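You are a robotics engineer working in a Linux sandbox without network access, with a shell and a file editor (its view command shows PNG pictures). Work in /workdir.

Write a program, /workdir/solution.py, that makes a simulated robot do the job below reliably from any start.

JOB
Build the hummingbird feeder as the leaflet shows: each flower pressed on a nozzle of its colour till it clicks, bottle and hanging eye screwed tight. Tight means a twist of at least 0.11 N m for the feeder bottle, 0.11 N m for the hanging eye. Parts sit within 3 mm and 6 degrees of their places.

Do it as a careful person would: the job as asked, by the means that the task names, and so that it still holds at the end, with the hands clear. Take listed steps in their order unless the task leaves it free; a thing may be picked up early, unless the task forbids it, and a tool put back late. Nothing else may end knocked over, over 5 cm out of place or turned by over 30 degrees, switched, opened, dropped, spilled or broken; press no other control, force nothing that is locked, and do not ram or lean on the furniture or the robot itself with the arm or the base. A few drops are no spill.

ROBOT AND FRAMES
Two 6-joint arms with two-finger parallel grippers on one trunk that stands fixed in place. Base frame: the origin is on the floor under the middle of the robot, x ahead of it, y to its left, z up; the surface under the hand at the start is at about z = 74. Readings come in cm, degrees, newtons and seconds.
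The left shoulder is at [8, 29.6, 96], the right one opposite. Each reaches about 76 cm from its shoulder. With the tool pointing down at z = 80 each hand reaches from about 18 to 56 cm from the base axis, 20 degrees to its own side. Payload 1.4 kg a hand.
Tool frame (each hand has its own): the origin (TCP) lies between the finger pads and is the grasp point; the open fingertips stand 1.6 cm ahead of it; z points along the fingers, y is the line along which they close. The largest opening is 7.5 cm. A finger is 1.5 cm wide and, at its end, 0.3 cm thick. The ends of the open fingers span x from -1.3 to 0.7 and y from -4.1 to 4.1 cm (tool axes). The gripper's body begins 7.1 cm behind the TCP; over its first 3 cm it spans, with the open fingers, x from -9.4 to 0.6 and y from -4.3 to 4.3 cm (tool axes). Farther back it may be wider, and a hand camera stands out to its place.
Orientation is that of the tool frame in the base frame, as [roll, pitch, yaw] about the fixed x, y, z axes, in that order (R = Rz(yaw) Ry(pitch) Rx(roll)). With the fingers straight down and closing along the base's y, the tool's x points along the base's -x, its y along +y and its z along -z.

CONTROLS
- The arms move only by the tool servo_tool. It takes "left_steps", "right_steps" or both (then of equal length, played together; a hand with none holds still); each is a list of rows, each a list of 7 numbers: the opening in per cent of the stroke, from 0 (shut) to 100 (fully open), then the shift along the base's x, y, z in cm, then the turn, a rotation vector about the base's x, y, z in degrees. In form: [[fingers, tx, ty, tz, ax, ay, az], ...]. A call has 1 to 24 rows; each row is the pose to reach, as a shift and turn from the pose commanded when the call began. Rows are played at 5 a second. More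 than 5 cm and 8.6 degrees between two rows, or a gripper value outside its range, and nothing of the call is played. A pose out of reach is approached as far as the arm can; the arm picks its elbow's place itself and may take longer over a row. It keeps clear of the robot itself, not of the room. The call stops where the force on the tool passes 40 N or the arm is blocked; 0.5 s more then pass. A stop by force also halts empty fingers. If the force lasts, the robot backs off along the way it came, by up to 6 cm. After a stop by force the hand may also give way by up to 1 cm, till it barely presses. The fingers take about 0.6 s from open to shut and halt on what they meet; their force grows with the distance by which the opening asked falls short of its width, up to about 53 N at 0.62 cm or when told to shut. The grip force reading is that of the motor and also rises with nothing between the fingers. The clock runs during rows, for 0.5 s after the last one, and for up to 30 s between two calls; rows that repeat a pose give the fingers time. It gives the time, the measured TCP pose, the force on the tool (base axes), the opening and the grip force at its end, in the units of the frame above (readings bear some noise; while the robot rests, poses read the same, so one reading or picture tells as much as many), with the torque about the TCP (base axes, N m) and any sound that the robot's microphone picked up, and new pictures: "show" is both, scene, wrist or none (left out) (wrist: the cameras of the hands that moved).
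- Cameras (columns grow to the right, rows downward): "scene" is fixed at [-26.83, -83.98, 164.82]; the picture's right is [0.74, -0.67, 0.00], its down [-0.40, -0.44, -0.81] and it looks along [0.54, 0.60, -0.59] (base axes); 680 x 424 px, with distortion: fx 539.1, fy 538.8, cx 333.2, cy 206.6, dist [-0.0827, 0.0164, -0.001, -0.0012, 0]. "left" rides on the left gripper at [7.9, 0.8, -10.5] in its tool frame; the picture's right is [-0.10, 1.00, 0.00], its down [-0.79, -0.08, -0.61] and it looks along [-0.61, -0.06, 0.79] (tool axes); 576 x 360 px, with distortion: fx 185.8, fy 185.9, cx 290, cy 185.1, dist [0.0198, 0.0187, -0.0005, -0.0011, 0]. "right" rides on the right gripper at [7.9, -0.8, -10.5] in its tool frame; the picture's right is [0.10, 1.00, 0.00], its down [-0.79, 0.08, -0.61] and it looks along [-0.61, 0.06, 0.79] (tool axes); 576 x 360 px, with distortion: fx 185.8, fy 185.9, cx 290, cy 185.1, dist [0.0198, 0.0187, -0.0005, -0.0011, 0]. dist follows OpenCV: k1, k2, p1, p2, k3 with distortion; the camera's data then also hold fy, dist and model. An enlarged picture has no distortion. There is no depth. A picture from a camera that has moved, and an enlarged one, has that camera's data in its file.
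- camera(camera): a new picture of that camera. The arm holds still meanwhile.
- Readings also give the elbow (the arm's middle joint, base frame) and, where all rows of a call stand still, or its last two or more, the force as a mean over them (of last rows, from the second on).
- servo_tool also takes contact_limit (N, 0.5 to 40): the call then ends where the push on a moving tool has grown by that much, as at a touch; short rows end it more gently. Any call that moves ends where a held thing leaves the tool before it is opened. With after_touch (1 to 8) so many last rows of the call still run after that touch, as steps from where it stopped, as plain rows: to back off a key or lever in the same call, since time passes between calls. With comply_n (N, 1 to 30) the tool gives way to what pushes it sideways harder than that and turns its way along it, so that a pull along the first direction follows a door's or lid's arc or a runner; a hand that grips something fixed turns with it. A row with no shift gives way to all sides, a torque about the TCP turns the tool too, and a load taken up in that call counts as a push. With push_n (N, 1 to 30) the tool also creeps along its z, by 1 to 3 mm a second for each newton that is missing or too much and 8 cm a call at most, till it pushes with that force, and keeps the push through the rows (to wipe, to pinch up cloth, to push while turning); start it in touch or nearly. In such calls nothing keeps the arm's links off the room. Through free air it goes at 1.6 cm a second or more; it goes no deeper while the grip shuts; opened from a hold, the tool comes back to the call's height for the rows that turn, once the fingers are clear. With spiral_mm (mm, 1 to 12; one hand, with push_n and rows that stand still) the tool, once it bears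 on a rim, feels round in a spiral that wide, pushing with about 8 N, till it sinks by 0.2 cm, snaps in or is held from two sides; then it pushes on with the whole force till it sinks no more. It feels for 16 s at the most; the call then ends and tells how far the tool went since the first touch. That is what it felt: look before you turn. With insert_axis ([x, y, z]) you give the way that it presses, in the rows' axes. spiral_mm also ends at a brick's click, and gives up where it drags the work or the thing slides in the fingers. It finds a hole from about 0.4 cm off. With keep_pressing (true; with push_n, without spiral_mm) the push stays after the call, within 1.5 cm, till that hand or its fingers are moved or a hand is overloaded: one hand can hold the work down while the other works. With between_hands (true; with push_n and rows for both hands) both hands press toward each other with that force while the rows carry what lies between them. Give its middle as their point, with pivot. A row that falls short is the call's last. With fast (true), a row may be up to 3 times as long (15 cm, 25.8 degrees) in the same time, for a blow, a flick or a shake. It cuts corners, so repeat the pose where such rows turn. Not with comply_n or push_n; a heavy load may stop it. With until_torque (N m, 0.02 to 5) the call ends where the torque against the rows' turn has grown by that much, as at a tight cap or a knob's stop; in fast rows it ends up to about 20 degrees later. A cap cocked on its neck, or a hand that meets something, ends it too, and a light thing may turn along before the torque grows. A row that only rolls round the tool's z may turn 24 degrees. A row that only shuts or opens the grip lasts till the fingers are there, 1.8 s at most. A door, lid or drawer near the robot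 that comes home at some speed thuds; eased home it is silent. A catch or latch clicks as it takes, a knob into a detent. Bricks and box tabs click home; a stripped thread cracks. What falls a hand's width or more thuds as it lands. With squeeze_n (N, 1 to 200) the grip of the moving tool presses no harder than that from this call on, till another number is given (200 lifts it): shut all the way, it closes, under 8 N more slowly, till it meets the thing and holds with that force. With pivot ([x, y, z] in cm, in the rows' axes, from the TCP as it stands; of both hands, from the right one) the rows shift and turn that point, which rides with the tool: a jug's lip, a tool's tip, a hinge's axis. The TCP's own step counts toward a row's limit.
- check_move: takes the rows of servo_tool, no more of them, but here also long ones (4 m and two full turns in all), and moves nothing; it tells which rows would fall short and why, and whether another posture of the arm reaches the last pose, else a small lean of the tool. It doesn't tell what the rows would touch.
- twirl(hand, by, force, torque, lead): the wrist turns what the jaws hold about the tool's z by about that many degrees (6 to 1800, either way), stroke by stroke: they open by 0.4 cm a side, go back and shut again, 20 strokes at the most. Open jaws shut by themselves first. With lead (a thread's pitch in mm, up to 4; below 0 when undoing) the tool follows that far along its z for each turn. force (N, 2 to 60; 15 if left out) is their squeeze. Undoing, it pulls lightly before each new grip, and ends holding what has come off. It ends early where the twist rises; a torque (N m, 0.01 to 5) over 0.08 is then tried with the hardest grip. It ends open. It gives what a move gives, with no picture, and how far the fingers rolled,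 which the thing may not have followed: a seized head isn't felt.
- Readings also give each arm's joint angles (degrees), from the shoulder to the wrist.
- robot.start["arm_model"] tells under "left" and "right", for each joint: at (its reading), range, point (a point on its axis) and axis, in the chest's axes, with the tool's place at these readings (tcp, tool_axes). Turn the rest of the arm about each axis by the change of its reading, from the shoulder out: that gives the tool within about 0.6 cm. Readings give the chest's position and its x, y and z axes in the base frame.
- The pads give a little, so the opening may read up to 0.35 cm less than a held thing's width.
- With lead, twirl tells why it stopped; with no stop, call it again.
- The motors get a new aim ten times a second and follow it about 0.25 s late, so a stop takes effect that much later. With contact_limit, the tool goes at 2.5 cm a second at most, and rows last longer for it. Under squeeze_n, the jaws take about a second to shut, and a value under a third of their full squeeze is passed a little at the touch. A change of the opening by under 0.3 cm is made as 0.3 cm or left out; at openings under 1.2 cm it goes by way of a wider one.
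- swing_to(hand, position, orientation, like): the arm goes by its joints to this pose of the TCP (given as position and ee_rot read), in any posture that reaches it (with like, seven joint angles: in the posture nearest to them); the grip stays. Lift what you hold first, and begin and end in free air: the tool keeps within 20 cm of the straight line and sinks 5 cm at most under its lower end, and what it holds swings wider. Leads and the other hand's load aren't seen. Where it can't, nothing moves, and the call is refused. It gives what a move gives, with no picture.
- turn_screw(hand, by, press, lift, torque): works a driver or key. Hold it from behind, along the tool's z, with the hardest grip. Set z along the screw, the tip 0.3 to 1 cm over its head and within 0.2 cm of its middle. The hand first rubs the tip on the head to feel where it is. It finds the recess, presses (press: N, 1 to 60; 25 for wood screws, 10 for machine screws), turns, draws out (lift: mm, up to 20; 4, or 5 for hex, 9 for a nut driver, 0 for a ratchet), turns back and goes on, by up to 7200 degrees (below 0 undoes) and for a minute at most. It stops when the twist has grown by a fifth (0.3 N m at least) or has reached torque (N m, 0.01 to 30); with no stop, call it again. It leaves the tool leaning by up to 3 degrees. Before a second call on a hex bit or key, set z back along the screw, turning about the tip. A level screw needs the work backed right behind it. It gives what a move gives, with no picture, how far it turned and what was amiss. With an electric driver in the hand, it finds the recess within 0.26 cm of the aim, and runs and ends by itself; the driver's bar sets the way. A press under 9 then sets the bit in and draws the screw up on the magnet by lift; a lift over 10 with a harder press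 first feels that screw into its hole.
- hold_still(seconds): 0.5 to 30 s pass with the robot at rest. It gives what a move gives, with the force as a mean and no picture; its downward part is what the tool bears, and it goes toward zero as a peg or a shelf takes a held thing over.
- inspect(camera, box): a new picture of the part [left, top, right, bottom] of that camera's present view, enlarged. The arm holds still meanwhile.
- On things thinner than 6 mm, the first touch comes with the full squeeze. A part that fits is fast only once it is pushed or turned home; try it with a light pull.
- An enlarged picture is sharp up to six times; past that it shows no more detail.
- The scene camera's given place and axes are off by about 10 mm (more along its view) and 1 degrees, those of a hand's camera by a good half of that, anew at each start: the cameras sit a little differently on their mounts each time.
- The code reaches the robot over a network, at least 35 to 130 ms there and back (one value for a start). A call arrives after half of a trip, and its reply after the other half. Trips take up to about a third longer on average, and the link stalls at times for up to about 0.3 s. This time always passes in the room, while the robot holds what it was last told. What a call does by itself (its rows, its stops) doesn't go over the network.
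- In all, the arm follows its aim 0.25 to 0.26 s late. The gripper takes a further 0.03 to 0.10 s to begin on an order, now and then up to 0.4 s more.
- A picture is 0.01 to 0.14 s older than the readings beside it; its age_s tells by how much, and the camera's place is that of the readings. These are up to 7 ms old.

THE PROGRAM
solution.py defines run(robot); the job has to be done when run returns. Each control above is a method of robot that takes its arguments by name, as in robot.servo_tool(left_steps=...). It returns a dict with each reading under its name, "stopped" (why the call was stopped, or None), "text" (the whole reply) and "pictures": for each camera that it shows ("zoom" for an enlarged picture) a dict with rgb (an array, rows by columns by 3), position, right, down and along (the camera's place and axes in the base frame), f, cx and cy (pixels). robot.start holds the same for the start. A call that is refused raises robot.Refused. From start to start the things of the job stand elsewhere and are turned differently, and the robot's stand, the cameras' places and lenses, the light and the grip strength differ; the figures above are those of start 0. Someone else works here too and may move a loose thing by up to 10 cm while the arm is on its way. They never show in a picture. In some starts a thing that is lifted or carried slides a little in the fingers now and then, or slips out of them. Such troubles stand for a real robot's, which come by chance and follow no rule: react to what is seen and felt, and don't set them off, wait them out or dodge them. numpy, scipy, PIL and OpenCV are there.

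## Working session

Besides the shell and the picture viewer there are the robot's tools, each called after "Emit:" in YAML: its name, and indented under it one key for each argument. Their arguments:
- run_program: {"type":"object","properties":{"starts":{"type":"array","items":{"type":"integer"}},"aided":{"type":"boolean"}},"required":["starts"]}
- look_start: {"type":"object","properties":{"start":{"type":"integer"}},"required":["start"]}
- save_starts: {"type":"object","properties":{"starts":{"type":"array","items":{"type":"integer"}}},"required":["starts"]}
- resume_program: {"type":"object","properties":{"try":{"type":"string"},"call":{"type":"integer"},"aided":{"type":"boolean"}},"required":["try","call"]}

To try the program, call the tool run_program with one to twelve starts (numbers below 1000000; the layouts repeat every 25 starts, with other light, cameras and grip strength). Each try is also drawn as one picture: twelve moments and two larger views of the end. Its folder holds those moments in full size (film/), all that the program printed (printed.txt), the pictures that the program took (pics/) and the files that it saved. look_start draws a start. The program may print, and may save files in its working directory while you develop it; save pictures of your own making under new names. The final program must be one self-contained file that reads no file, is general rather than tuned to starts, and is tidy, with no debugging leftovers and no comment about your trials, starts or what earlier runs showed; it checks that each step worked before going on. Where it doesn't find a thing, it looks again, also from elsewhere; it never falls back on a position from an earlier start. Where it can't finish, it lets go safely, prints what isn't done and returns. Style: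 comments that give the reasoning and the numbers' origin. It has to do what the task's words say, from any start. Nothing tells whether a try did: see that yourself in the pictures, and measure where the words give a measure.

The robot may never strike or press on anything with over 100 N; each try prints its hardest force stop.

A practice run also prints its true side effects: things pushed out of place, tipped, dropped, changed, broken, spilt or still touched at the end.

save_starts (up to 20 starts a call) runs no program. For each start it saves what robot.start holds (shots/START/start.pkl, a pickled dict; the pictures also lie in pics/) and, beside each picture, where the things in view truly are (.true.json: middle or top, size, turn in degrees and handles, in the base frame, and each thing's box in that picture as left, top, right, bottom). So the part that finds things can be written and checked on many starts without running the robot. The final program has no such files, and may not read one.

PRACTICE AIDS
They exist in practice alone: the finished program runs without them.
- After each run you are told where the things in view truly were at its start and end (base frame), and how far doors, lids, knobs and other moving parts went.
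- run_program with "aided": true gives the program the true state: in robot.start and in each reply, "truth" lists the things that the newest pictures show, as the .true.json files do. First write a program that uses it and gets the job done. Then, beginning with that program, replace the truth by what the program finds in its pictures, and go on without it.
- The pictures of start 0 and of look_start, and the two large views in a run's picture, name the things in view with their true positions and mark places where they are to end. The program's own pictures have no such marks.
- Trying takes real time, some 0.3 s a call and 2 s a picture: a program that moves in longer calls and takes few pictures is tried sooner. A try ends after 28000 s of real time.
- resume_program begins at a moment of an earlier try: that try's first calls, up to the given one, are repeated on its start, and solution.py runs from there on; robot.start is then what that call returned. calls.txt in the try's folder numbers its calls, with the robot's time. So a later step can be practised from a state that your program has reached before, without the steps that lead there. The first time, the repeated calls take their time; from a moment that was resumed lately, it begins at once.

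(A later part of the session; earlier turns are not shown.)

```bash
cd /workdir; cp -r src dev/src_038; cat > dev/tb <<'E'
#!/bin/bash
# tb RUN: troubles, odd events and retries of all starts
for d in /workdir/runs/$1*; do echo "== $(basename $d)"; grep -v "^      fit\|^   \[[0-9]*\] [lr] n\|^   route\|^DONE\|^STEP\|^stat\|heard': 'snap\|true \[" $d/log.txt | grep "^[a-zA-Z]\|^   \[\|False\|draw\|cover turned\|tighten\|put_away" | cut -c1-${2:-150}; done
E
chmod +x dev/tb; dev/tb 038
```

```text
== 038_start125
cover: the cover is not where it was
  [281] draw left white flower  
white flower 3: the white flower is not where it was
bottle: the right hand did not get where it should
   [376] servo_tool None {'right hand out of reach, approached as far as the arm can': 'row 11 (row 11: joint 4 at its end (1 is at the shoulder); sho
bottle: the fingers met something beside the bottle
   [388] servo_tool None {'right hand out of reach, approached as far as the arm can': 'row 2 (row 2: joint 4 at its end (1 is at the shoulder); short
   [390] servo_tool None {'right hand out of reach, approached as far as the arm can': 'row 1 (row 1: joint 4 at its end (1 is at the shoulder); short
bottle: the right hand did not get where it should
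   [393] servo_tool None {'right hand out of reach, approached as far as the arm can': 'row 4 (row 4: joint 4 at its end (1 is at the shoulder); short
bottle: the right hand did not get where it should
bottle: the right hand did not get where it should
   [399] servo_tool None {'right hand out of reach, approached as far as the arm can': 'row 4 (row 4: joint 4 at its end (1 is at the shoulder); short
bottle: the right hand did not get where it should
bottle: the bottle is not where it was
  [584] tighten right bottle basin twist 0.210
  [794] tighten right hanging eye bottle twist 0.200
END left: [] calls 802 clock 1337.9
== 038_start126
cover: the cover is not where it was
  [453] tighten right bottle basin twist 0.160
   [651] servo_tool stopped in row 11 (right hand): the force on the tool passed its limit at 40 N (the readings are from after the stop); the command
   [652] servo_tool None {'stops so far': '1, the hardest at 40 N'}
   [653] servo_tool None {'stops so far': '1, the hardest at 40 N'}
hanging eye: the right hand was stopped: stopped in row 11 (right hand): the force on the tool passed its limit at 40 N (the readings are from after t
   [654] servo_tool None {'stops so far': '1, the hardest at 40 N'}
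   [655] servo_tool None {'stops so far': '1, the hardest at 40 N'}
   [656] servo_tool None {'stops so far': '1, the hardest at 40 N'}
   [658] servo_tool None {'stops so far': '1, the hardest at 40 N'}
   [659] servo_tool None {'stops so far': '1, the hardest at 40 N'}
   [661] servo_tool None {'stops so far': '1, the hardest at 40 N'}
   [662] servo_tool None {'stops so far': '1, the hardest at 40 N'}
   [664] servo_tool None {'stops so far': '1, the hardest at 40 N'}
   [665] servo_tool None {'stops so far': '1, the hardest at 40 N'}
   [666] servo_tool None {'stops so far': '1, the hardest at 40 N'}
   [667] servo_tool None {'stops so far': '1, the hardest at 40 N'}
   [668] servo_tool None {'stops so far': '1, the hardest at 40 N'}
   [669] servo_tool None {'stops so far': '1, the hardest at 40 N'}
   [670] servo_tool None {'stops so far': '1, the hardest at 40 N'}
   [671] servo_tool None {'stops so far': '1, the hardest at 40 N'}
   [672] servo_tool None {'stops so far': '1, the hardest at 40 N'}
   [673] servo_tool None {'stops so far': '1, the hardest at 40 N'}
   [674] servo_tool None {'stops so far': '1, the hardest at 40 N'}
   [675] servo_tool None {'stops so far': '1, the hardest at 40 N'}
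   [676] servo_tool None {'stops so far': '1, the hardest at 40 N'}
   [678] servo_tool None {'stops so far': '1, the hardest at 40 N'}
   [679] servo_tool None {'stops so far': '1, the hardest at 40 N'}
   [680] servo_tool None {'stops so far': '1, the hardest at 40 N'}
   [681] servo_tool None {'stops so far': '1, the hardest at 40 N'}
   [682] servo_tool None {'stops so far': '1, the hardest at 40 N'}
   [683] servo_tool None {'stops so far': '1, the hardest at 40 N'}
   [684] servo_tool None {'stops so far': '1, the hardest at 40 N'}
   [685] servo_tool None {'stops so far': '1, the hardest at 40 N'}
   [686] servo_tool None {'stops so far': '1, the hardest at 40 N'}
   [687] servo_tool None {'stops so far': '1, the hardest at 40 N'}
   [688] servo_tool None {'stops so far': '1, the hardest at 40 N'}
  [688] tighten right hanging eye bottle twist 0.190
   [689] servo_tool None {'stops so far': '1, the hardest at 40 N'}
   [690] servo_tool None {'stops so far': '1, the hardest at 40 N'}
   [695] servo_tool None {'stops so far': '1, the hardest at 40 N'}
END left: [] calls 696 clock 1122.0
== 038_start127
  [178] draw left yellow flower  
yellow flower 3: the yellow flower is not where it was
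  [193] draw left yellow flower  
yellow flower 3: the yellow flower is not where it was
  [198] draw left yellow flower  
yellow flower 3: the yellow flower is not where it was
  [211] draw left yellow flower  
yellow flower 3: the yellow flower is not where it was
  [217] draw left yellow flower  
yellow flower 3: the yellow flower is not where it was
  [221] draw left yellow flower  
yellow flower 3: the yellow flower is not where it was
  [225] draw left yellow flower  
yellow flower 3: the yellow flower is not where it was
  [231] draw left yellow flower  
yellow flower 3: the yellow flower is not where it was
END left: ['yellow flower 3', 'white flower 1', 'white flower 2', 'white flower 3', 'bottle', 'hood', 'ant cup', 'hanging eye'] calls 237 clock 389.9
== 038_start128
basin: the bottle did not stay where it was set down
  cover turned 195
yellow flower 3: the feeder stands otherwise than it did
  [199] put_away left
  cover turned 230
yellow flower 3: the feeder stands otherwise than it did
  [235] put_away left
  [509] tighten right bottle basin twist 0.165
  [709] tighten right hanging eye bottle twist 0.200
END left: [] calls 717 clock 1172.8
== 038_start129
   [368] servo_tool stopped in row 5 (right hand): the held thing left the tool; the commanded pose is now the measured one {}
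bottle: the right hand was stopped: stopped in row 5 (right hand): the held thing left the tool; the commanded pose is now the measured one
  [372] put_away right
bottle: the right hand did not get where it should
  [500] tighten right bottle basin twist 0.190
  [696] tighten right hanging eye bottle twist 0.175
END left: [] calls 705 clock 1188.8
== 038_start131
  [213] press_on left    False off[-0.15 -0.07  0.65] F[-0.2, -0.6, 7.9] 
  [246] press_on left    False off[-0.23 -0.05  0.7 ] F[-1.5, 1.6, 4.8] 
  [283] press_on left    False off[-0.14  0.42 -1.21] F[-1.4, 4.3, 28.3] 
  cover turned 286
   [298] servo_tool None {'left hand out of reach, approached as far as the arm can': 'row 2 (row 2: joint 4 at its end (1 is at the shoulder); short 
   [326] servo_tool stopped in row 1 (left hand): the arm was blocked (hand on something outside); the commanded pose is now the measured one {'stops 
yellow flower 3: the left hand was stopped: stopped in row 1 (left hand): the arm was blocked (hand on something outside); the commanded pose is now t
   [327] servo_tool None {'stops so far': 1}
   [328] servo_tool None {'stops so far': 1}
   [329] servo_tool None {'stops so far': 1}
  [330] put_away left
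   [331] servo_tool None {'stops so far': 1}
   [334] servo_tool None {'stops so far': 1}
   [335] servo_tool None {'stops so far': 1}
   [336] servo_tool None {'stops so far': 1}
   [337] servo_tool None {'stops so far': 1}
   [338] servo_tool None {'stops so far': 1}
   [341] servo_tool None {'stops so far': 1}
  cover turned 342
   [343] servo_tool None {'stops so far': 1}
   [345] servo_tool None {'stops so far': 1}
   [346] servo_tool None {'stops so far': 1}
   [347] servo_tool None {'stops so far': 1}
   [348] servo_tool None {'stops so far': 1}
   [349] servo_tool None {'stops so far': 1}
   [351] servo_tool None {'stops so far': 1}
   [355] servo_tool None {'stops so far': 1}
   [356] servo_tool None {'stops so far': 1}
   [357] servo_tool None {'stops so far': 1}
   [358] servo_tool None {'stops so far': 1}
   [363] servo_tool None {'stops so far': 1}
   [364] servo_tool None {'stops so far': 1}
   [365] servo_tool None {'stops so far': 1}
   [368] servo_tool None {'stops so far': 1}
   [370] servo_tool None {'stops so far': 1}
   [372] servo_tool None {'stops so far': 1}
   [373] servo_tool None {'stops so far': 1}
   [374] servo_tool None {'stops so far': 1}
   [375] servo_tool None {'stops so far': 1}
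   [376] servo_tool None {'stops so far': 1}
   [377] servo_tool None {'stops so far': 1}
   [378] servo_tool None {'stops so far': 1}
   [380] servo_tool None {'stops so far': 1}
   [381] servo_tool None {'stops so far': 1}
   [385] servo_tool None {'stops so far': 1}
   [386] servo_tool None {'stops so far': 1}
   [387] servo_tool None {'stops so far': 1}
   [388] servo_tool None {'stops so far': 1}
   [393] servo_tool None {'stops so far': 1}
   [394] servo_tool None {'stops so far': 1}
   [395] servo_tool None {'stops so far': 1}
   [398] servo_tool None {'stops so far': 1}
   [400] servo_tool None {'stops so far': 1}
   [402] servo_tool None {'stops so far': 1}
   [403] servo_tool None {'stops so far': 1}
   [404] servo_tool None {'stops so far': 1}
   [405] servo_tool None {'stops so far': 1}
   [406] servo_tool None {'stops so far': 1}
   [408] servo_tool None {'stops so far': 1}
   [412] servo_tool None {'stops so far': 1}
   [416] servo_tool None {'stops so far': 1}
   [420] servo_tool None {'stops so far': 1}
   [422] servo_tool None {'stops so far': 1}
   [423] servo_tool None {'stops so far': 1}
   [424] servo_tool None {'stops so far': 1}
   [427] servo_tool None {'stops so far': 1}
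   [429] servo_tool None {'stops so far': 1}
   [431] servo_tool None {'stops so far': 1}
   [432] servo_tool None {'stops so far': 1}
   [433] servo_tool None {'stops so far': 1}
   [434] servo_tool None {'stops so far': 1}
   [435] servo_tool None {'stops so far': 1}
   [436] servo_tool None {'stops so far': 1}
   [437] servo_tool None {'stops so far': 1}
   [439] servo_tool None {'stops so far': 1}
   [440] servo_tool None {'stops so far': 1}
   [444] servo_tool None {'stops so far': 1}
   [445] servo_tool None {'stops so far': 1}
   [446] servo_tool None {'stops so far': 1}
   [447] servo_tool None {'stops so far': 1}
   [451] servo_tool None {'stops so far': 1}
   [452] servo_tool None {'stops so far': 1}
   [453] servo_tool None {'stops so far': 1}
   [454] servo_tool None {'stops so far': 1}
   [458] servo_tool None {'stops so far': 1}
   [460] servo_tool None {'stops so far': 1}
   [461] servo_tool None {'stops so far': 1}
   [462] servo_tool None {'stops so far': 1}
   [465] servo_tool None {'stops so far': 1}
   [466] servo_tool None {'stops so far': 1}
   [467] servo_tool None {'stops so far': 1}
   [469] servo_tool None {'stops so far': 1}
   [471] servo_tool None {'stops so far': 1}
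   [472] servo_tool None {'stops so far': 1}
   [473] servo_tool None {'stops so far': 1}
   [474] servo_tool None {'stops so far': 1}
   [476] servo_tool None {'stops so far': 1}
   [477] servo_tool None {'stops so far': 1}
   [480] servo_tool None {'stops so far': 1}
   [481] servo_tool None {'stops so far': 1}
   [482] servo_tool None {'stops so far': 1}
   [483] servo_tool None {'stops so far': 1}
   [484] servo_tool None {'stops so far': 1}
   [486] servo_tool None {'stops so far': 1}
   [487] servo_tool None {'stops so far': 1}
   [488] servo_tool None {'stops so far': 1}
   [489] servo_tool None {'stops so far': 1}
   [491] servo_tool None {'stops so far': 1}
   [493] servo_tool None {'stops so far': 1}
   [494] servo_tool None {'stops so far': 1}
   [495] servo_tool None {'stops so far': 1}
   [496] servo_tool None {'stops so far': 1}
   [498] servo_tool None {'stops so far': 1}
   [502] servo_tool None {'stops so far': 1}
   [503] servo_tool None {'stops so far': 1}
   [504] servo_tool None {'stops so far': 1}
   [505] servo_tool None {'stops so far': 1}
   [509] servo_tool None {'stops so far': 1}
   [513] servo_tool None {'stops so far': 1}
   [514] servo_tool None {'stops so far': 1}
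   [515] servo_tool None {'stops so far': 1}
   [518] servo_tool None {'stops so far': 1}
   [519] servo_tool None {'stops so far': 1}
   [520] servo_tool None {'stops so far': 1}
   [521] servo_tool None {'stops so far': 1}
   [526] servo_tool None {'stops so far': 1}
   [527] servo_tool None {'stops so far': 1}
   [528] servo_tool None {'stops so far': 1}
   [529] servo_tool None {'stops so far': 1}
   [531] servo_tool None {'stops so far': 1}
   [532] servo_tool None {'stops so far': 1}
   [533] servo_tool None {'stops so far': 1}
   [534] servo_tool None {'stops so far': 1}
   [535] servo_tool None {'stops so far': 1}
   [536] servo_tool None {'stops so far': 1}
   [537] servo_tool None {'stops so far': 1}
   [538] servo_tool None {'stops so far': 1}
   [539] servo_tool None {'stops so far': 1}
   [540] servo_tool None {'stops so far': 1}
   [541] servo_tool None {'stops so far': 1}
   [542] servo_tool None {'stops so far': 1}
   [543] servo_tool None {'stops so far': 1}
   [544] servo_tool None {'stops so far': 1}
   [546] servo_tool None {'stops so far': 1}
   [547] servo_tool None {'stops so far': 1}
   [548] servo_tool None {'stops so far': 1}
   [549] servo_tool None {'stops so far': 1}
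   [550] servo_tool None {'stops so far': 1}
   [551] servo_tool None {'stops so far': 1}
   [552] servo_tool None {'stops so far': 1}
   [553] servo_tool None {'stops so far': 1}
   [554] servo_tool None {'stops so far': 1}
   [555] servo_tool None {'stops so far': 1}
   [556] servo_tool None {'stops so far': 1}
   [557] servo_tool None {'stops so far': 1}
   [558] servo_tool None {'stops so far': 1}
   [560] servo_tool None {'stops so far': 1}
   [561] servo_tool None {'stops so far': 1}
   [562] servo_tool None {'stops so far': 1}
   [563] servo_tool None {'stops so far': 1}
   [564] servo_tool None {'stops so far': 1}
   [565] servo_tool None {'stops so far': 1}
   [566] servo_tool None {'stops so far': 1}
   [567] servo_tool None {'stops so far': 1}
   [568] servo_tool None {'stops so far': 1}
   [569] servo_tool None {'stops so far': 1}
   [570] servo_tool None {'stops so far': 1}
   [571] servo_tool None {'stops so far': 1}
   [572] servo_tool None {'stops so far': 1}
   [574] servo_tool None {'stops so far': 1}
   [575] servo_tool None {'stops so far': 1}
   [576] servo_tool None {'stops so far': 1}
   [577] servo_tool None {'stops so far': 1}
   [578] servo_tool None {'stops so far': 1}
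   [579] servo_tool None {'stops so far': 1}
   [580] servo_tool None {'stops so far': 1}
   [581] servo_tool None {'stops so far': 1}
   [582] servo_tool None {'stops so far': 1}
   [583] servo_tool None {'stops so far': 1}
   [584] servo_tool None {'stops so far': 1}
   [585] servo_tool None {'stops so far': 1}
   [586] servo_tool None {'stops so far': 1}
   [587] servo_tool None {'stops so far': 1}
   [589] servo_tool None {'stops so far': 1}
   [590] servo_tool None {'stops so far': 1}
   [591] servo_tool None {'stops so far': 1}
   [592] servo_tool None {'stops so far': 1}
   [593] servo_tool None {'stops so far': 1}
   [594] servo_tool None {'stops so far': 1}
   [595] servo_tool None {'stops so far': 1}
   [596] servo_tool None {'stops so far': 1}
   [597] servo_tool None {'stops so far': 1}
   [598] servo_tool None {'stops so far': 1}
   [599] servo_tool None {'stops so far': 1}
   [600] servo_tool None {'stops so far': 1}
   [601] servo_tool None {'stops so far': 1}
  [601] tighten right bottle basin twist 0.170
   [602] servo_tool None {'stops so far': 1}
   [603] servo_tool None {'stops so far': 1}
   [608] servo_tool None {'stops so far': 1}
   [610] servo_tool None {'stops so far': 1}
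   [612] servo_tool None {'stops so far': 1}
   [613] servo_tool None {'stops so far': 1}
   [614] servo_tool None {'stops so far': 1}
   [615] servo_tool None {'stops so far': 1}
   [616] servo_tool None {'stops so far': 1}
   [617] servo_tool None {'stops so far': 1}
   [619] servo_tool None {'stops so far': 1}
   [623] servo_tool None {'stops so far': 1}
   [627] servo_tool None {'stops so far': 1}
   [628] servo_tool None {'stops so far': 1}
   [629] servo_tool None {'stops so far': 1}
   [630] servo_tool None {'stops so far': 1}
   [631] servo_tool None {'stops so far': 1}
   [636] servo_tool None {'stops so far': 1}
   [638] servo_tool None {'stops so far': 1}
   [640] servo_tool None {'stops so far': 1}
   [641] servo_tool None {'stops so far': 1}
   [642] servo_tool None {'stops so far': 1}
   [643] servo_tool None {'stops so far': 1}
   [644] servo_tool None {'stops so far': 1}
   [645] servo_tool None {'stops so far': 1}
   [646] servo_tool None {'stops so far': 1}
   [648] servo_tool None {'stops so far': 1}
   [652] servo_tool None {'stops so far': 1}
   [653] servo_tool None {'stops so far': 1}
   [654] servo_tool None {'stops so far': 1}
   [655] servo_tool None {'stops so far': 1}
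   [659] servo_tool None {'stops so far': 1}
   [660] servo_tool None {'stops so far': 1}
   [661] servo_tool None {'stops so far': 1}
   [662] servo_tool None {'stops so far': 1}
   [663] servo_tool None {'stops so far': 1}
   [664] servo_tool None {'stops so far': 1}
   [665] servo_tool None {'stops so far': 1}
   [670] servo_tool None {'stops so far': 1}
   [671] servo_tool None {'stops so far': 1}
   [673] servo_tool None {'stops so far': 1}
   [675] servo_tool None {'stops so far': 1}
   [676] servo_tool None {'stops so far': 1}
   [677] servo_tool None {'stops so far': 1}
   [678] servo_tool None {'stops so far': 1}
   [679] servo_tool None {'stops so far': 1}
   [681] servo_tool None {'stops so far': 1}
   [682] servo_tool None {'stops so far': 1}
   [686] servo_tool None {'stops so far': 1}
   [687] servo_tool None {'stops so far': 1}
   [688] servo_tool None {'stops so far': 1}
   [692] servo_tool None {'stops so far': 1}
   [693] servo_tool None {'stops so far': 1}
   [694] servo_tool None {'stops so far': 1}
   [697] servo_tool None {'stops so far': 1}
   [698] servo_tool None {'stops so far': 1}
   [699] servo_tool None {'stops so far': 1}
   [700] servo_tool None {'stops so far': 1}
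   [705] servo_tool None {'stops so far': 1}
   [706] servo_tool None {'stops so far': 1}
   [708] servo_tool None {'right hand out of reach, approached as far as the arm can': 'row 1 (row 1: joint 4 at its end (1 is at the shoulder); short
   [709] servo_tool None {'right hand out of reach, approached as far as the arm can': 'row 2 (row 2: joint 4 at its end (1 is at the shoulder); short
   [710] servo_tool None {'right hand out of reach, approached as far as the arm can': 'row 1 (row 1: joint 4 at its end (1 is at the shoulder); short
   [711] servo_tool None {'right hand out of reach, approached as far as the arm can': 'row 1 (row 1: joint 4 at its end (1 is at the shoulder); short
   [712] servo_tool None {'stops so far': 1}
   [713] servo_tool None {'stops so far': 1}
hanging eye: the fingers met something beside the hanging eye
   [714] servo_tool None {'stops so far': 1}
   [715] servo_tool None {'stops so far': 1}
   [716] servo_tool None {'stops so far': 1}
   [718] servo_tool None {'stops so far': 1}
   [720] servo_tool None {'right hand out of reach, approached as far as the arm can': 'row 1 (row 1: joint 4 at its end (1 is at the shoulder); short
   [721] servo_tool None {'right hand out of reach, approached as far as the arm can': 'row 1 (row 1: joint 4 at its end (1 is at the shoulder); short
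   [722] servo_tool None {'stops so far': 1}
   [723] servo_tool None {'right hand out of reach, approached as far as the arm can': 'row 2 (row 2: joint 4 at its end (1 is at the shoulder); short
   [725] servo_tool None {'stops so far': 1}
   [726] servo_tool None {'stops so far': 1}
   [727] servo_tool None {'stops so far': 1}
   [728] servo_tool None {'stops so far': 1}
   [730] servo_tool None {'stops so far': 1}
   [731] servo_tool None {'right hand out of reach, approached as far as the arm can': 'row 2 (row 2: joint 4 at its end (1 is at the shoulder); short
   [732] servo_tool None {'stops so far': 1}
   [733] servo_tool None {'stops so far': 1}
   [734] servo_tool None {'stops so far': 1}
   [735] servo_tool None {'stops so far': 1}
   [736] servo_tool None {'stops so far': 1}
   [737] servo_tool None {'stops so far': 1}
   [738] servo_tool None {'stops so far': 1}
   [739] servo_tool None {'stops so far': 1}
   [740] servo_tool None {'stops so far': 1}
   [741] servo_tool None {'right hand out of reach, approached as far as the arm can': 'row 4 (row 4: joint 4 at its end (1 is at the shoulder); short
   [742] servo_tool None {'stops so far': 1}
   [743] servo_tool None {'right hand out of reach, approached as far as the arm can': 'row 4 (row 4: joint 4 at its end (1 is at the shoulder); short
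   [744] servo_tool None {'stops so far': 1}
   [745] servo_tool None {'stops so far': 1}
   [746] servo_tool None {'stops so far': 1}
   [748] servo_tool None {'stops so far': 1}
   [749] servo_tool None {'stops so far': 1}
   [750] servo_tool None {'stops so far': 1}
   [751] servo_tool None {'stops so far': 1}
   [752] servo_tool None {'stops so far': 1}
   [753] servo_tool None {'stops so far': 1}
   [754] servo_tool None {'stops so far': 1}
   [755] servo_tool None {'stops so far': 1}
   [756] servo_tool None {'stops so far': 1}
   [757] servo_tool None {'stops so far': 1}
   [758] servo_tool None {'stops so far': 1}
   [759] servo_tool None {'stops so far': 1}
   [760] servo_tool None {'stops so far': 1}
   [761] servo_tool None {'stops so far': 1}
   [762] servo_tool None {'stops so far': 1}
   [763] servo_tool None {'stops so far': 1}
   [764] servo_tool None {'stops so far': 1}
   [766] servo_tool None {'stops so far': 1}
   [767] servo_tool None {'stops so far': 1}
   [768] servo_tool None {'stops so far': 1}
   [769] servo_tool None {'stops so far': 1}
   [770] servo_tool None {'stops so far': 1}
   [771] servo_tool None {'stops so far': 1}
   [772] servo_tool None {'stops so far': 1}
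   [773] servo_tool None {'stops so far': 1}
   [774] servo_tool None {'stops so far': 1}
   [775] servo_tool None {'stops so far': 1}
   [776] servo_tool None {'stops so far': 1}
   [777] servo_tool None {'stops so far': 1}
   [778] servo_tool None {'stops so far': 1}
   [780] servo_tool None {'stops so far': 1}
   [781] servo_tool None {'stops so far': 1}
   [782] servo_tool None {'stops so far': 1}
   [783] servo_tool None {'stops so far': 1}
   [784] servo_tool None {'stops so far': 1}
   [785] servo_tool None {'stops so far': 1}
   [786] servo_tool None {'stops so far': 1}
   [787] servo_tool None {'stops so far': 1}
   [788] servo_tool None {'stops so far': 1}
   [789] servo_tool None {'stops so far': 1}
   [790] servo_tool None {'stops so far': 1}
   [791] servo_tool None {'stops so far': 1}
   [792] servo_tool None {'stops so far': 1}
   [794] servo_tool None {'stops so far': 1}
   [795] servo_tool None {'stops so far': 1}
   [796] servo_tool None {'stops so far': 1}
   [797] servo_tool None {'stops so far': 1}
   [798] servo_tool None {'stops so far': 1}
   [799] servo_tool None {'stops so far': 1}
   [800] servo_tool None {'stops so far': 1}
   [801] servo_tool None {'stops so far': 1}
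   [802] servo_tool None {'stops so far': 1}
   [803] servo_tool None {'stops so far': 1}
   [804] servo_tool None {'stops so far': 1}
   [805] servo_tool None {'stops so far': 1}
   [806] servo_tool None {'stops so far': 1}
   [808] servo_tool None {'stops so far': 1}
   [809] servo_tool None {'stops so far': 1}
   [810] servo_tool None {'stops so far': 1}
   [811] servo_tool None {'stops so far': 1}
   [812] servo_tool None {'stops so far': 1}
   [813] servo_tool None {'stops so far': 1}
   [814] servo_tool None {'stops so far': 1}
   [815] servo_tool None {'stops so far': 1}
   [816] servo_tool None {'stops so far': 1}
   [817] servo_tool None {'stops so far': 1}
   [818] servo_tool None {'stops so far': 1}
   [819] servo_tool None {'stops so far': 1}
   [820] servo_tool None {'stops so far': 1}
   [822] servo_tool None {'stops so far': 1}
   [823] servo_tool None {'stops so far': 1}
   [824] servo_tool None {'stops so far': 1}
   [825] servo_tool None {'stops so far': 1}
   [826] servo_tool None {'stops so far': 1}
   [827] servo_tool None {'stops so far': 1}
   [828] servo_tool None {'stops so far': 1}
   [829] servo_tool None {'stops so far': 1}
   [830] servo_tool None {'stops so far': 1}
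   [831] servo_tool None {'stops so far': 1}
   [832] servo_tool None {'stops so far': 1}
  [832] tighten right hanging eye bottle twist 0.150
   [833] servo_tool None {'stops so far': 1}
   [834] servo_tool None {'stops so far': 1}
   [839] servo_tool None {'stops so far': 1}
END left: [] calls 840 clock 1365.8
== 038_start132
  [186] draw left yellow flower  
yellow flower 3: the yellow flower is not where it was
  [475] tighten right bottle basin twist 0.200
   [580] servo_tool None {'right hand out of reach, approached as far as the arm can': 'row 1 (row 1: joint 4 at its end (1 is at the shoulder); short
   [581] servo_tool None {'right hand out of reach, approached as far as the arm can': 'row 1 (row 1: joint 4 at its end (1 is at the shoulder); short
   [582] servo_tool None {'right hand out of reach, approached as far as the arm can': 'row 1 (row 1: joint 4 at its end (1 is at the shoulder); short
   [583] servo_tool None {'right hand out of reach, approached as far as the arm can': 'row 1 (row 1: joint 4 at its end (1 is at the shoulder); short
   [585] servo_tool None {'right hand out of reach, approached as far as the arm can': 'row 1 (row 1: joint 4 at its end (1 is at the shoulder); short
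   [586] servo_tool None {'right hand out of reach, approached as far as the arm can': 'row 1 (row 1: joint 4 at its end (1 is at the shoulder); short
   [587] servo_tool None {'right hand out of reach, approached as far as the arm can': 'row 1 (row 1: joint 4 at its end (1 is at the shoulder); short
   [588] servo_tool None {'right hand out of reach, approached as far as the arm can': 'row 1 (row 1: joint 4 at its end (1 is at the shoulder); short
   [591] servo_tool None {'right hand out of reach, approached as far as the arm can': 'row 1 (row 1: joint 4 at its end (1 is at the shoulder); short
  [700] tighten right hanging eye bottle twist 0.200
END left: [] calls 709 clock 1156.3
== 038_start133
  [440] tighten right bottle basin twist 0.220
  [652] tighten right hanging eye bottle twist 0.210
END left: [] calls 660 clock 1086.0
== 038_start134
  cover turned 99
bottle: the bottle is not where it was
bottle: the bottle did not stay where it was set down
  [530] tighten right bottle basin twist 0.195
  [626] touch_on right    False off[-0.94  0.29 -0.24] F[4.6, 1.1, 2.0] err[ 0.03 -0.04 -0.24] tilt1
  [748] tighten right hanging eye bottle twist 0.180
END left: [] calls 756 clock 1303.6
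== 038_start135
  [423] tighten right bottle basin twist 0.180
   [622] servo_tool stopped in row 8 (right hand): the force on the tool passed its limit at 40 N (the readings are from after the stop); the commande
   [623] servo_tool None {'stops so far': '1, the hardest at 40 N'}
   [624] servo_tool None {'stops so far': '1, the hardest at 40 N'}
hanging eye: the right hand was stopped: stopped in row 8 (right hand): the force on the tool passed its limit at 40 N (the readings are from after th
   [625] servo_tool None {'stops so far': '1, the hardest at 40 N'}
   [626] servo_tool None {'stops so far': '1, the hardest at 40 N'}
   [627] servo_tool None {'stops so far': '1, the hardest at 40 N'}
   [629] servo_tool None {'stops so far': '1, the hardest at 40 N'}
   [631] servo_tool None {'stops so far': '1, the hardest at 40 N'}
   [632] servo_tool None {'stops so far': '1, the hardest at 40 N'}
   [633] servo_tool None {'stops so far': '1, the hardest at 40 N'}
   [634] servo_tool None {'stops so far': '1, the hardest at 40 N'}
   [635] servo_tool None {'stops so far': '1, the hardest at 40 N'}
   [636] servo_tool None {'stops so far': '1, the hardest at 40 N'}
   [637] servo_tool None {'stops so far': '1, the hardest at 40 N'}
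   [638] servo_tool None {'stops so far': '1, the hardest at 40 N'}
   [639] servo_tool None {'stops so far': '1, the hardest at 40 N'}
  [639] tighten right hanging eye bottle twist 0.175
   [640] servo_tool None {'stops so far': '1, the hardest at 40 N'}
   [641] servo_tool None {'stops so far': '1, the hardest at 40 N'}
   [646] servo_tool None {'stops so far': '1, the hardest at 40 N'}
END left: [] calls 647 clock 1116.7
== 038_start136
cover: the cover is not where its grasp was planned
bottle: the right hand did not get where it should
bottle: the bottle did not stay where it was set down
bottle: the bottle did not stay where it was set down
bottle: the fingers closed to 4.6 cm on the bottle
  [506] tighten right bottle basin twist 0.160
  [539] slip_on right    False off[1.09 1.27 4.74] F[-1.0, 0.7, 8.1] 
  [761] tighten right hanging eye bottle twist 0.200
END left: [] calls 769 clock 1246.9
```

```bash
cd /workdir; ls; wc -l src/*.py; ls dev; cat dev/tb dev/sm dev/lg dev/ov dev/mk; cat dev/f1.py
```

```text
dev
pics
runs
shots
solution.py
src
start0
   171 src/10_geometry.py
   208 src/20_shapes.py
   206 src/30_vision.py
    79 src/35_search.py
   130 src/40_beliefs.py
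   221 src/50_arm.py
   238 src/60_bench.py
   120 src/65_survey.py
   347 src/70_handling.py
   376 src/80_assembly.py
  2096 total
a1.py
a2.py
a3.py
a4.py
a5.py
a6.py
a7.py
a8.py
a9.py
al
b1.py
b2.py
b3.py
b4.py
cal.pkl
cand.pkl
canda.pkl
candb.pkl
core.py
d2.py
d3.py
dims.py
e1.py
e2.py
e3.py
e4.py
e5.py
ed.py
f1.py
g1.py
g2.py
h2.py
harness.py
k0.py
kfit.py
kin.py
l1.py
l2.py
l3.py
lay.py
lg
lib0.py
m1.py
m2.py
m3.py
mk
mont.py
mounts.pkl
off.py
ov
p1.py
p2.py
plot.py
q1.py
q2.py
q3.py
rec.py
rp.py
s1.py
s10.py
s11.py
s2.py
s3.py
s4.py
s5.py
s6.py
s7.py
s8.py
s9.py
shapes0.py
sm
src_030
src_038
t1.py
t2.py
tb
views.pkl
vis0.py
vis1.py
x1.py
x10.py
x11.py
x12.py
x13.py
x2.py
x3.py
x4.py
x5.py
x6.py
x7.py
x8.py
x9.py
xa.pkl
xb.pkl
xl.py
#!/bin/bash
# tb RUN: troubles, odd events and retries of all starts
for d in /workdir/runs/$1*; do echo "== $(basename $d)"; grep -v "^      fit\|^   \[[0-9]*\] [lr] n\|^   route\|^DONE\|^STEP\|^stat\|heard': 'snap\|true \[" $d/log.txt | grep "^[a-zA-Z]\|^   \[\|False\|draw\|cover turned\|tighten\|put_away" | cut -c1-${2:-150}; done
#!/bin/bash
# sm RUN [from-pattern]: the steps without fits and moves
cut -c1-${3:-190} /workdir/runs/$1*/log.txt | grep -v "^      fit\|^   \[[0-9]*\] [lr] n\|^   route\|^DONE" | sed -n "/${2:-STEP}/,\$p"
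#!/bin/bash
# lg RUN [grep -v pattern]
cut -c1-${3:-200} /workdir/runs/$1*/log.txt | grep -v "${2:-^$}"
#!/usr/bin/env python3
# ov RUN cols width call numbers or ranges...
import sys,glob,cv2,os
sys.path.insert(0,'/workdir/dev')
from mont import mont
run=sorted(glob.glob(f'/workdir/runs/{sys.argv[1]}*'))[-1];cols,w=int(sys.argv[2]),int(sys.argv[3]);ims=[]
fs=sorted(glob.glob(run+'/ov/*.jpg'))
for a in sys.argv[4:]:
    lo,hi=map(int,(a+'-'+a).split('-')[:2])
    for f in fs:
        if lo<=int(os.path.basename(f)[:4])<=hi:
            im=cv2.imread(f);ims.append(cv2.resize(im,(w,int(w*.625)),interpolation=cv2.INTER_AREA))
print(len(ims),[os.path.basename(f)[:4] for f in fs][-60:] if not ims else '');mont(ims,cols,'/workdir/pics/a.png')
#!/bin/bash
cd /workdir; cat src/*.py dev/harness.py dev/h2.py dev/$1 > solution.py; python3 -m pyflakes solution.py 2>/dev/null | grep -v "redefinition" ; python3 -c "import ast;ast.parse(open('solution.py').read())"
def experiment(robot): whole(robot)
```

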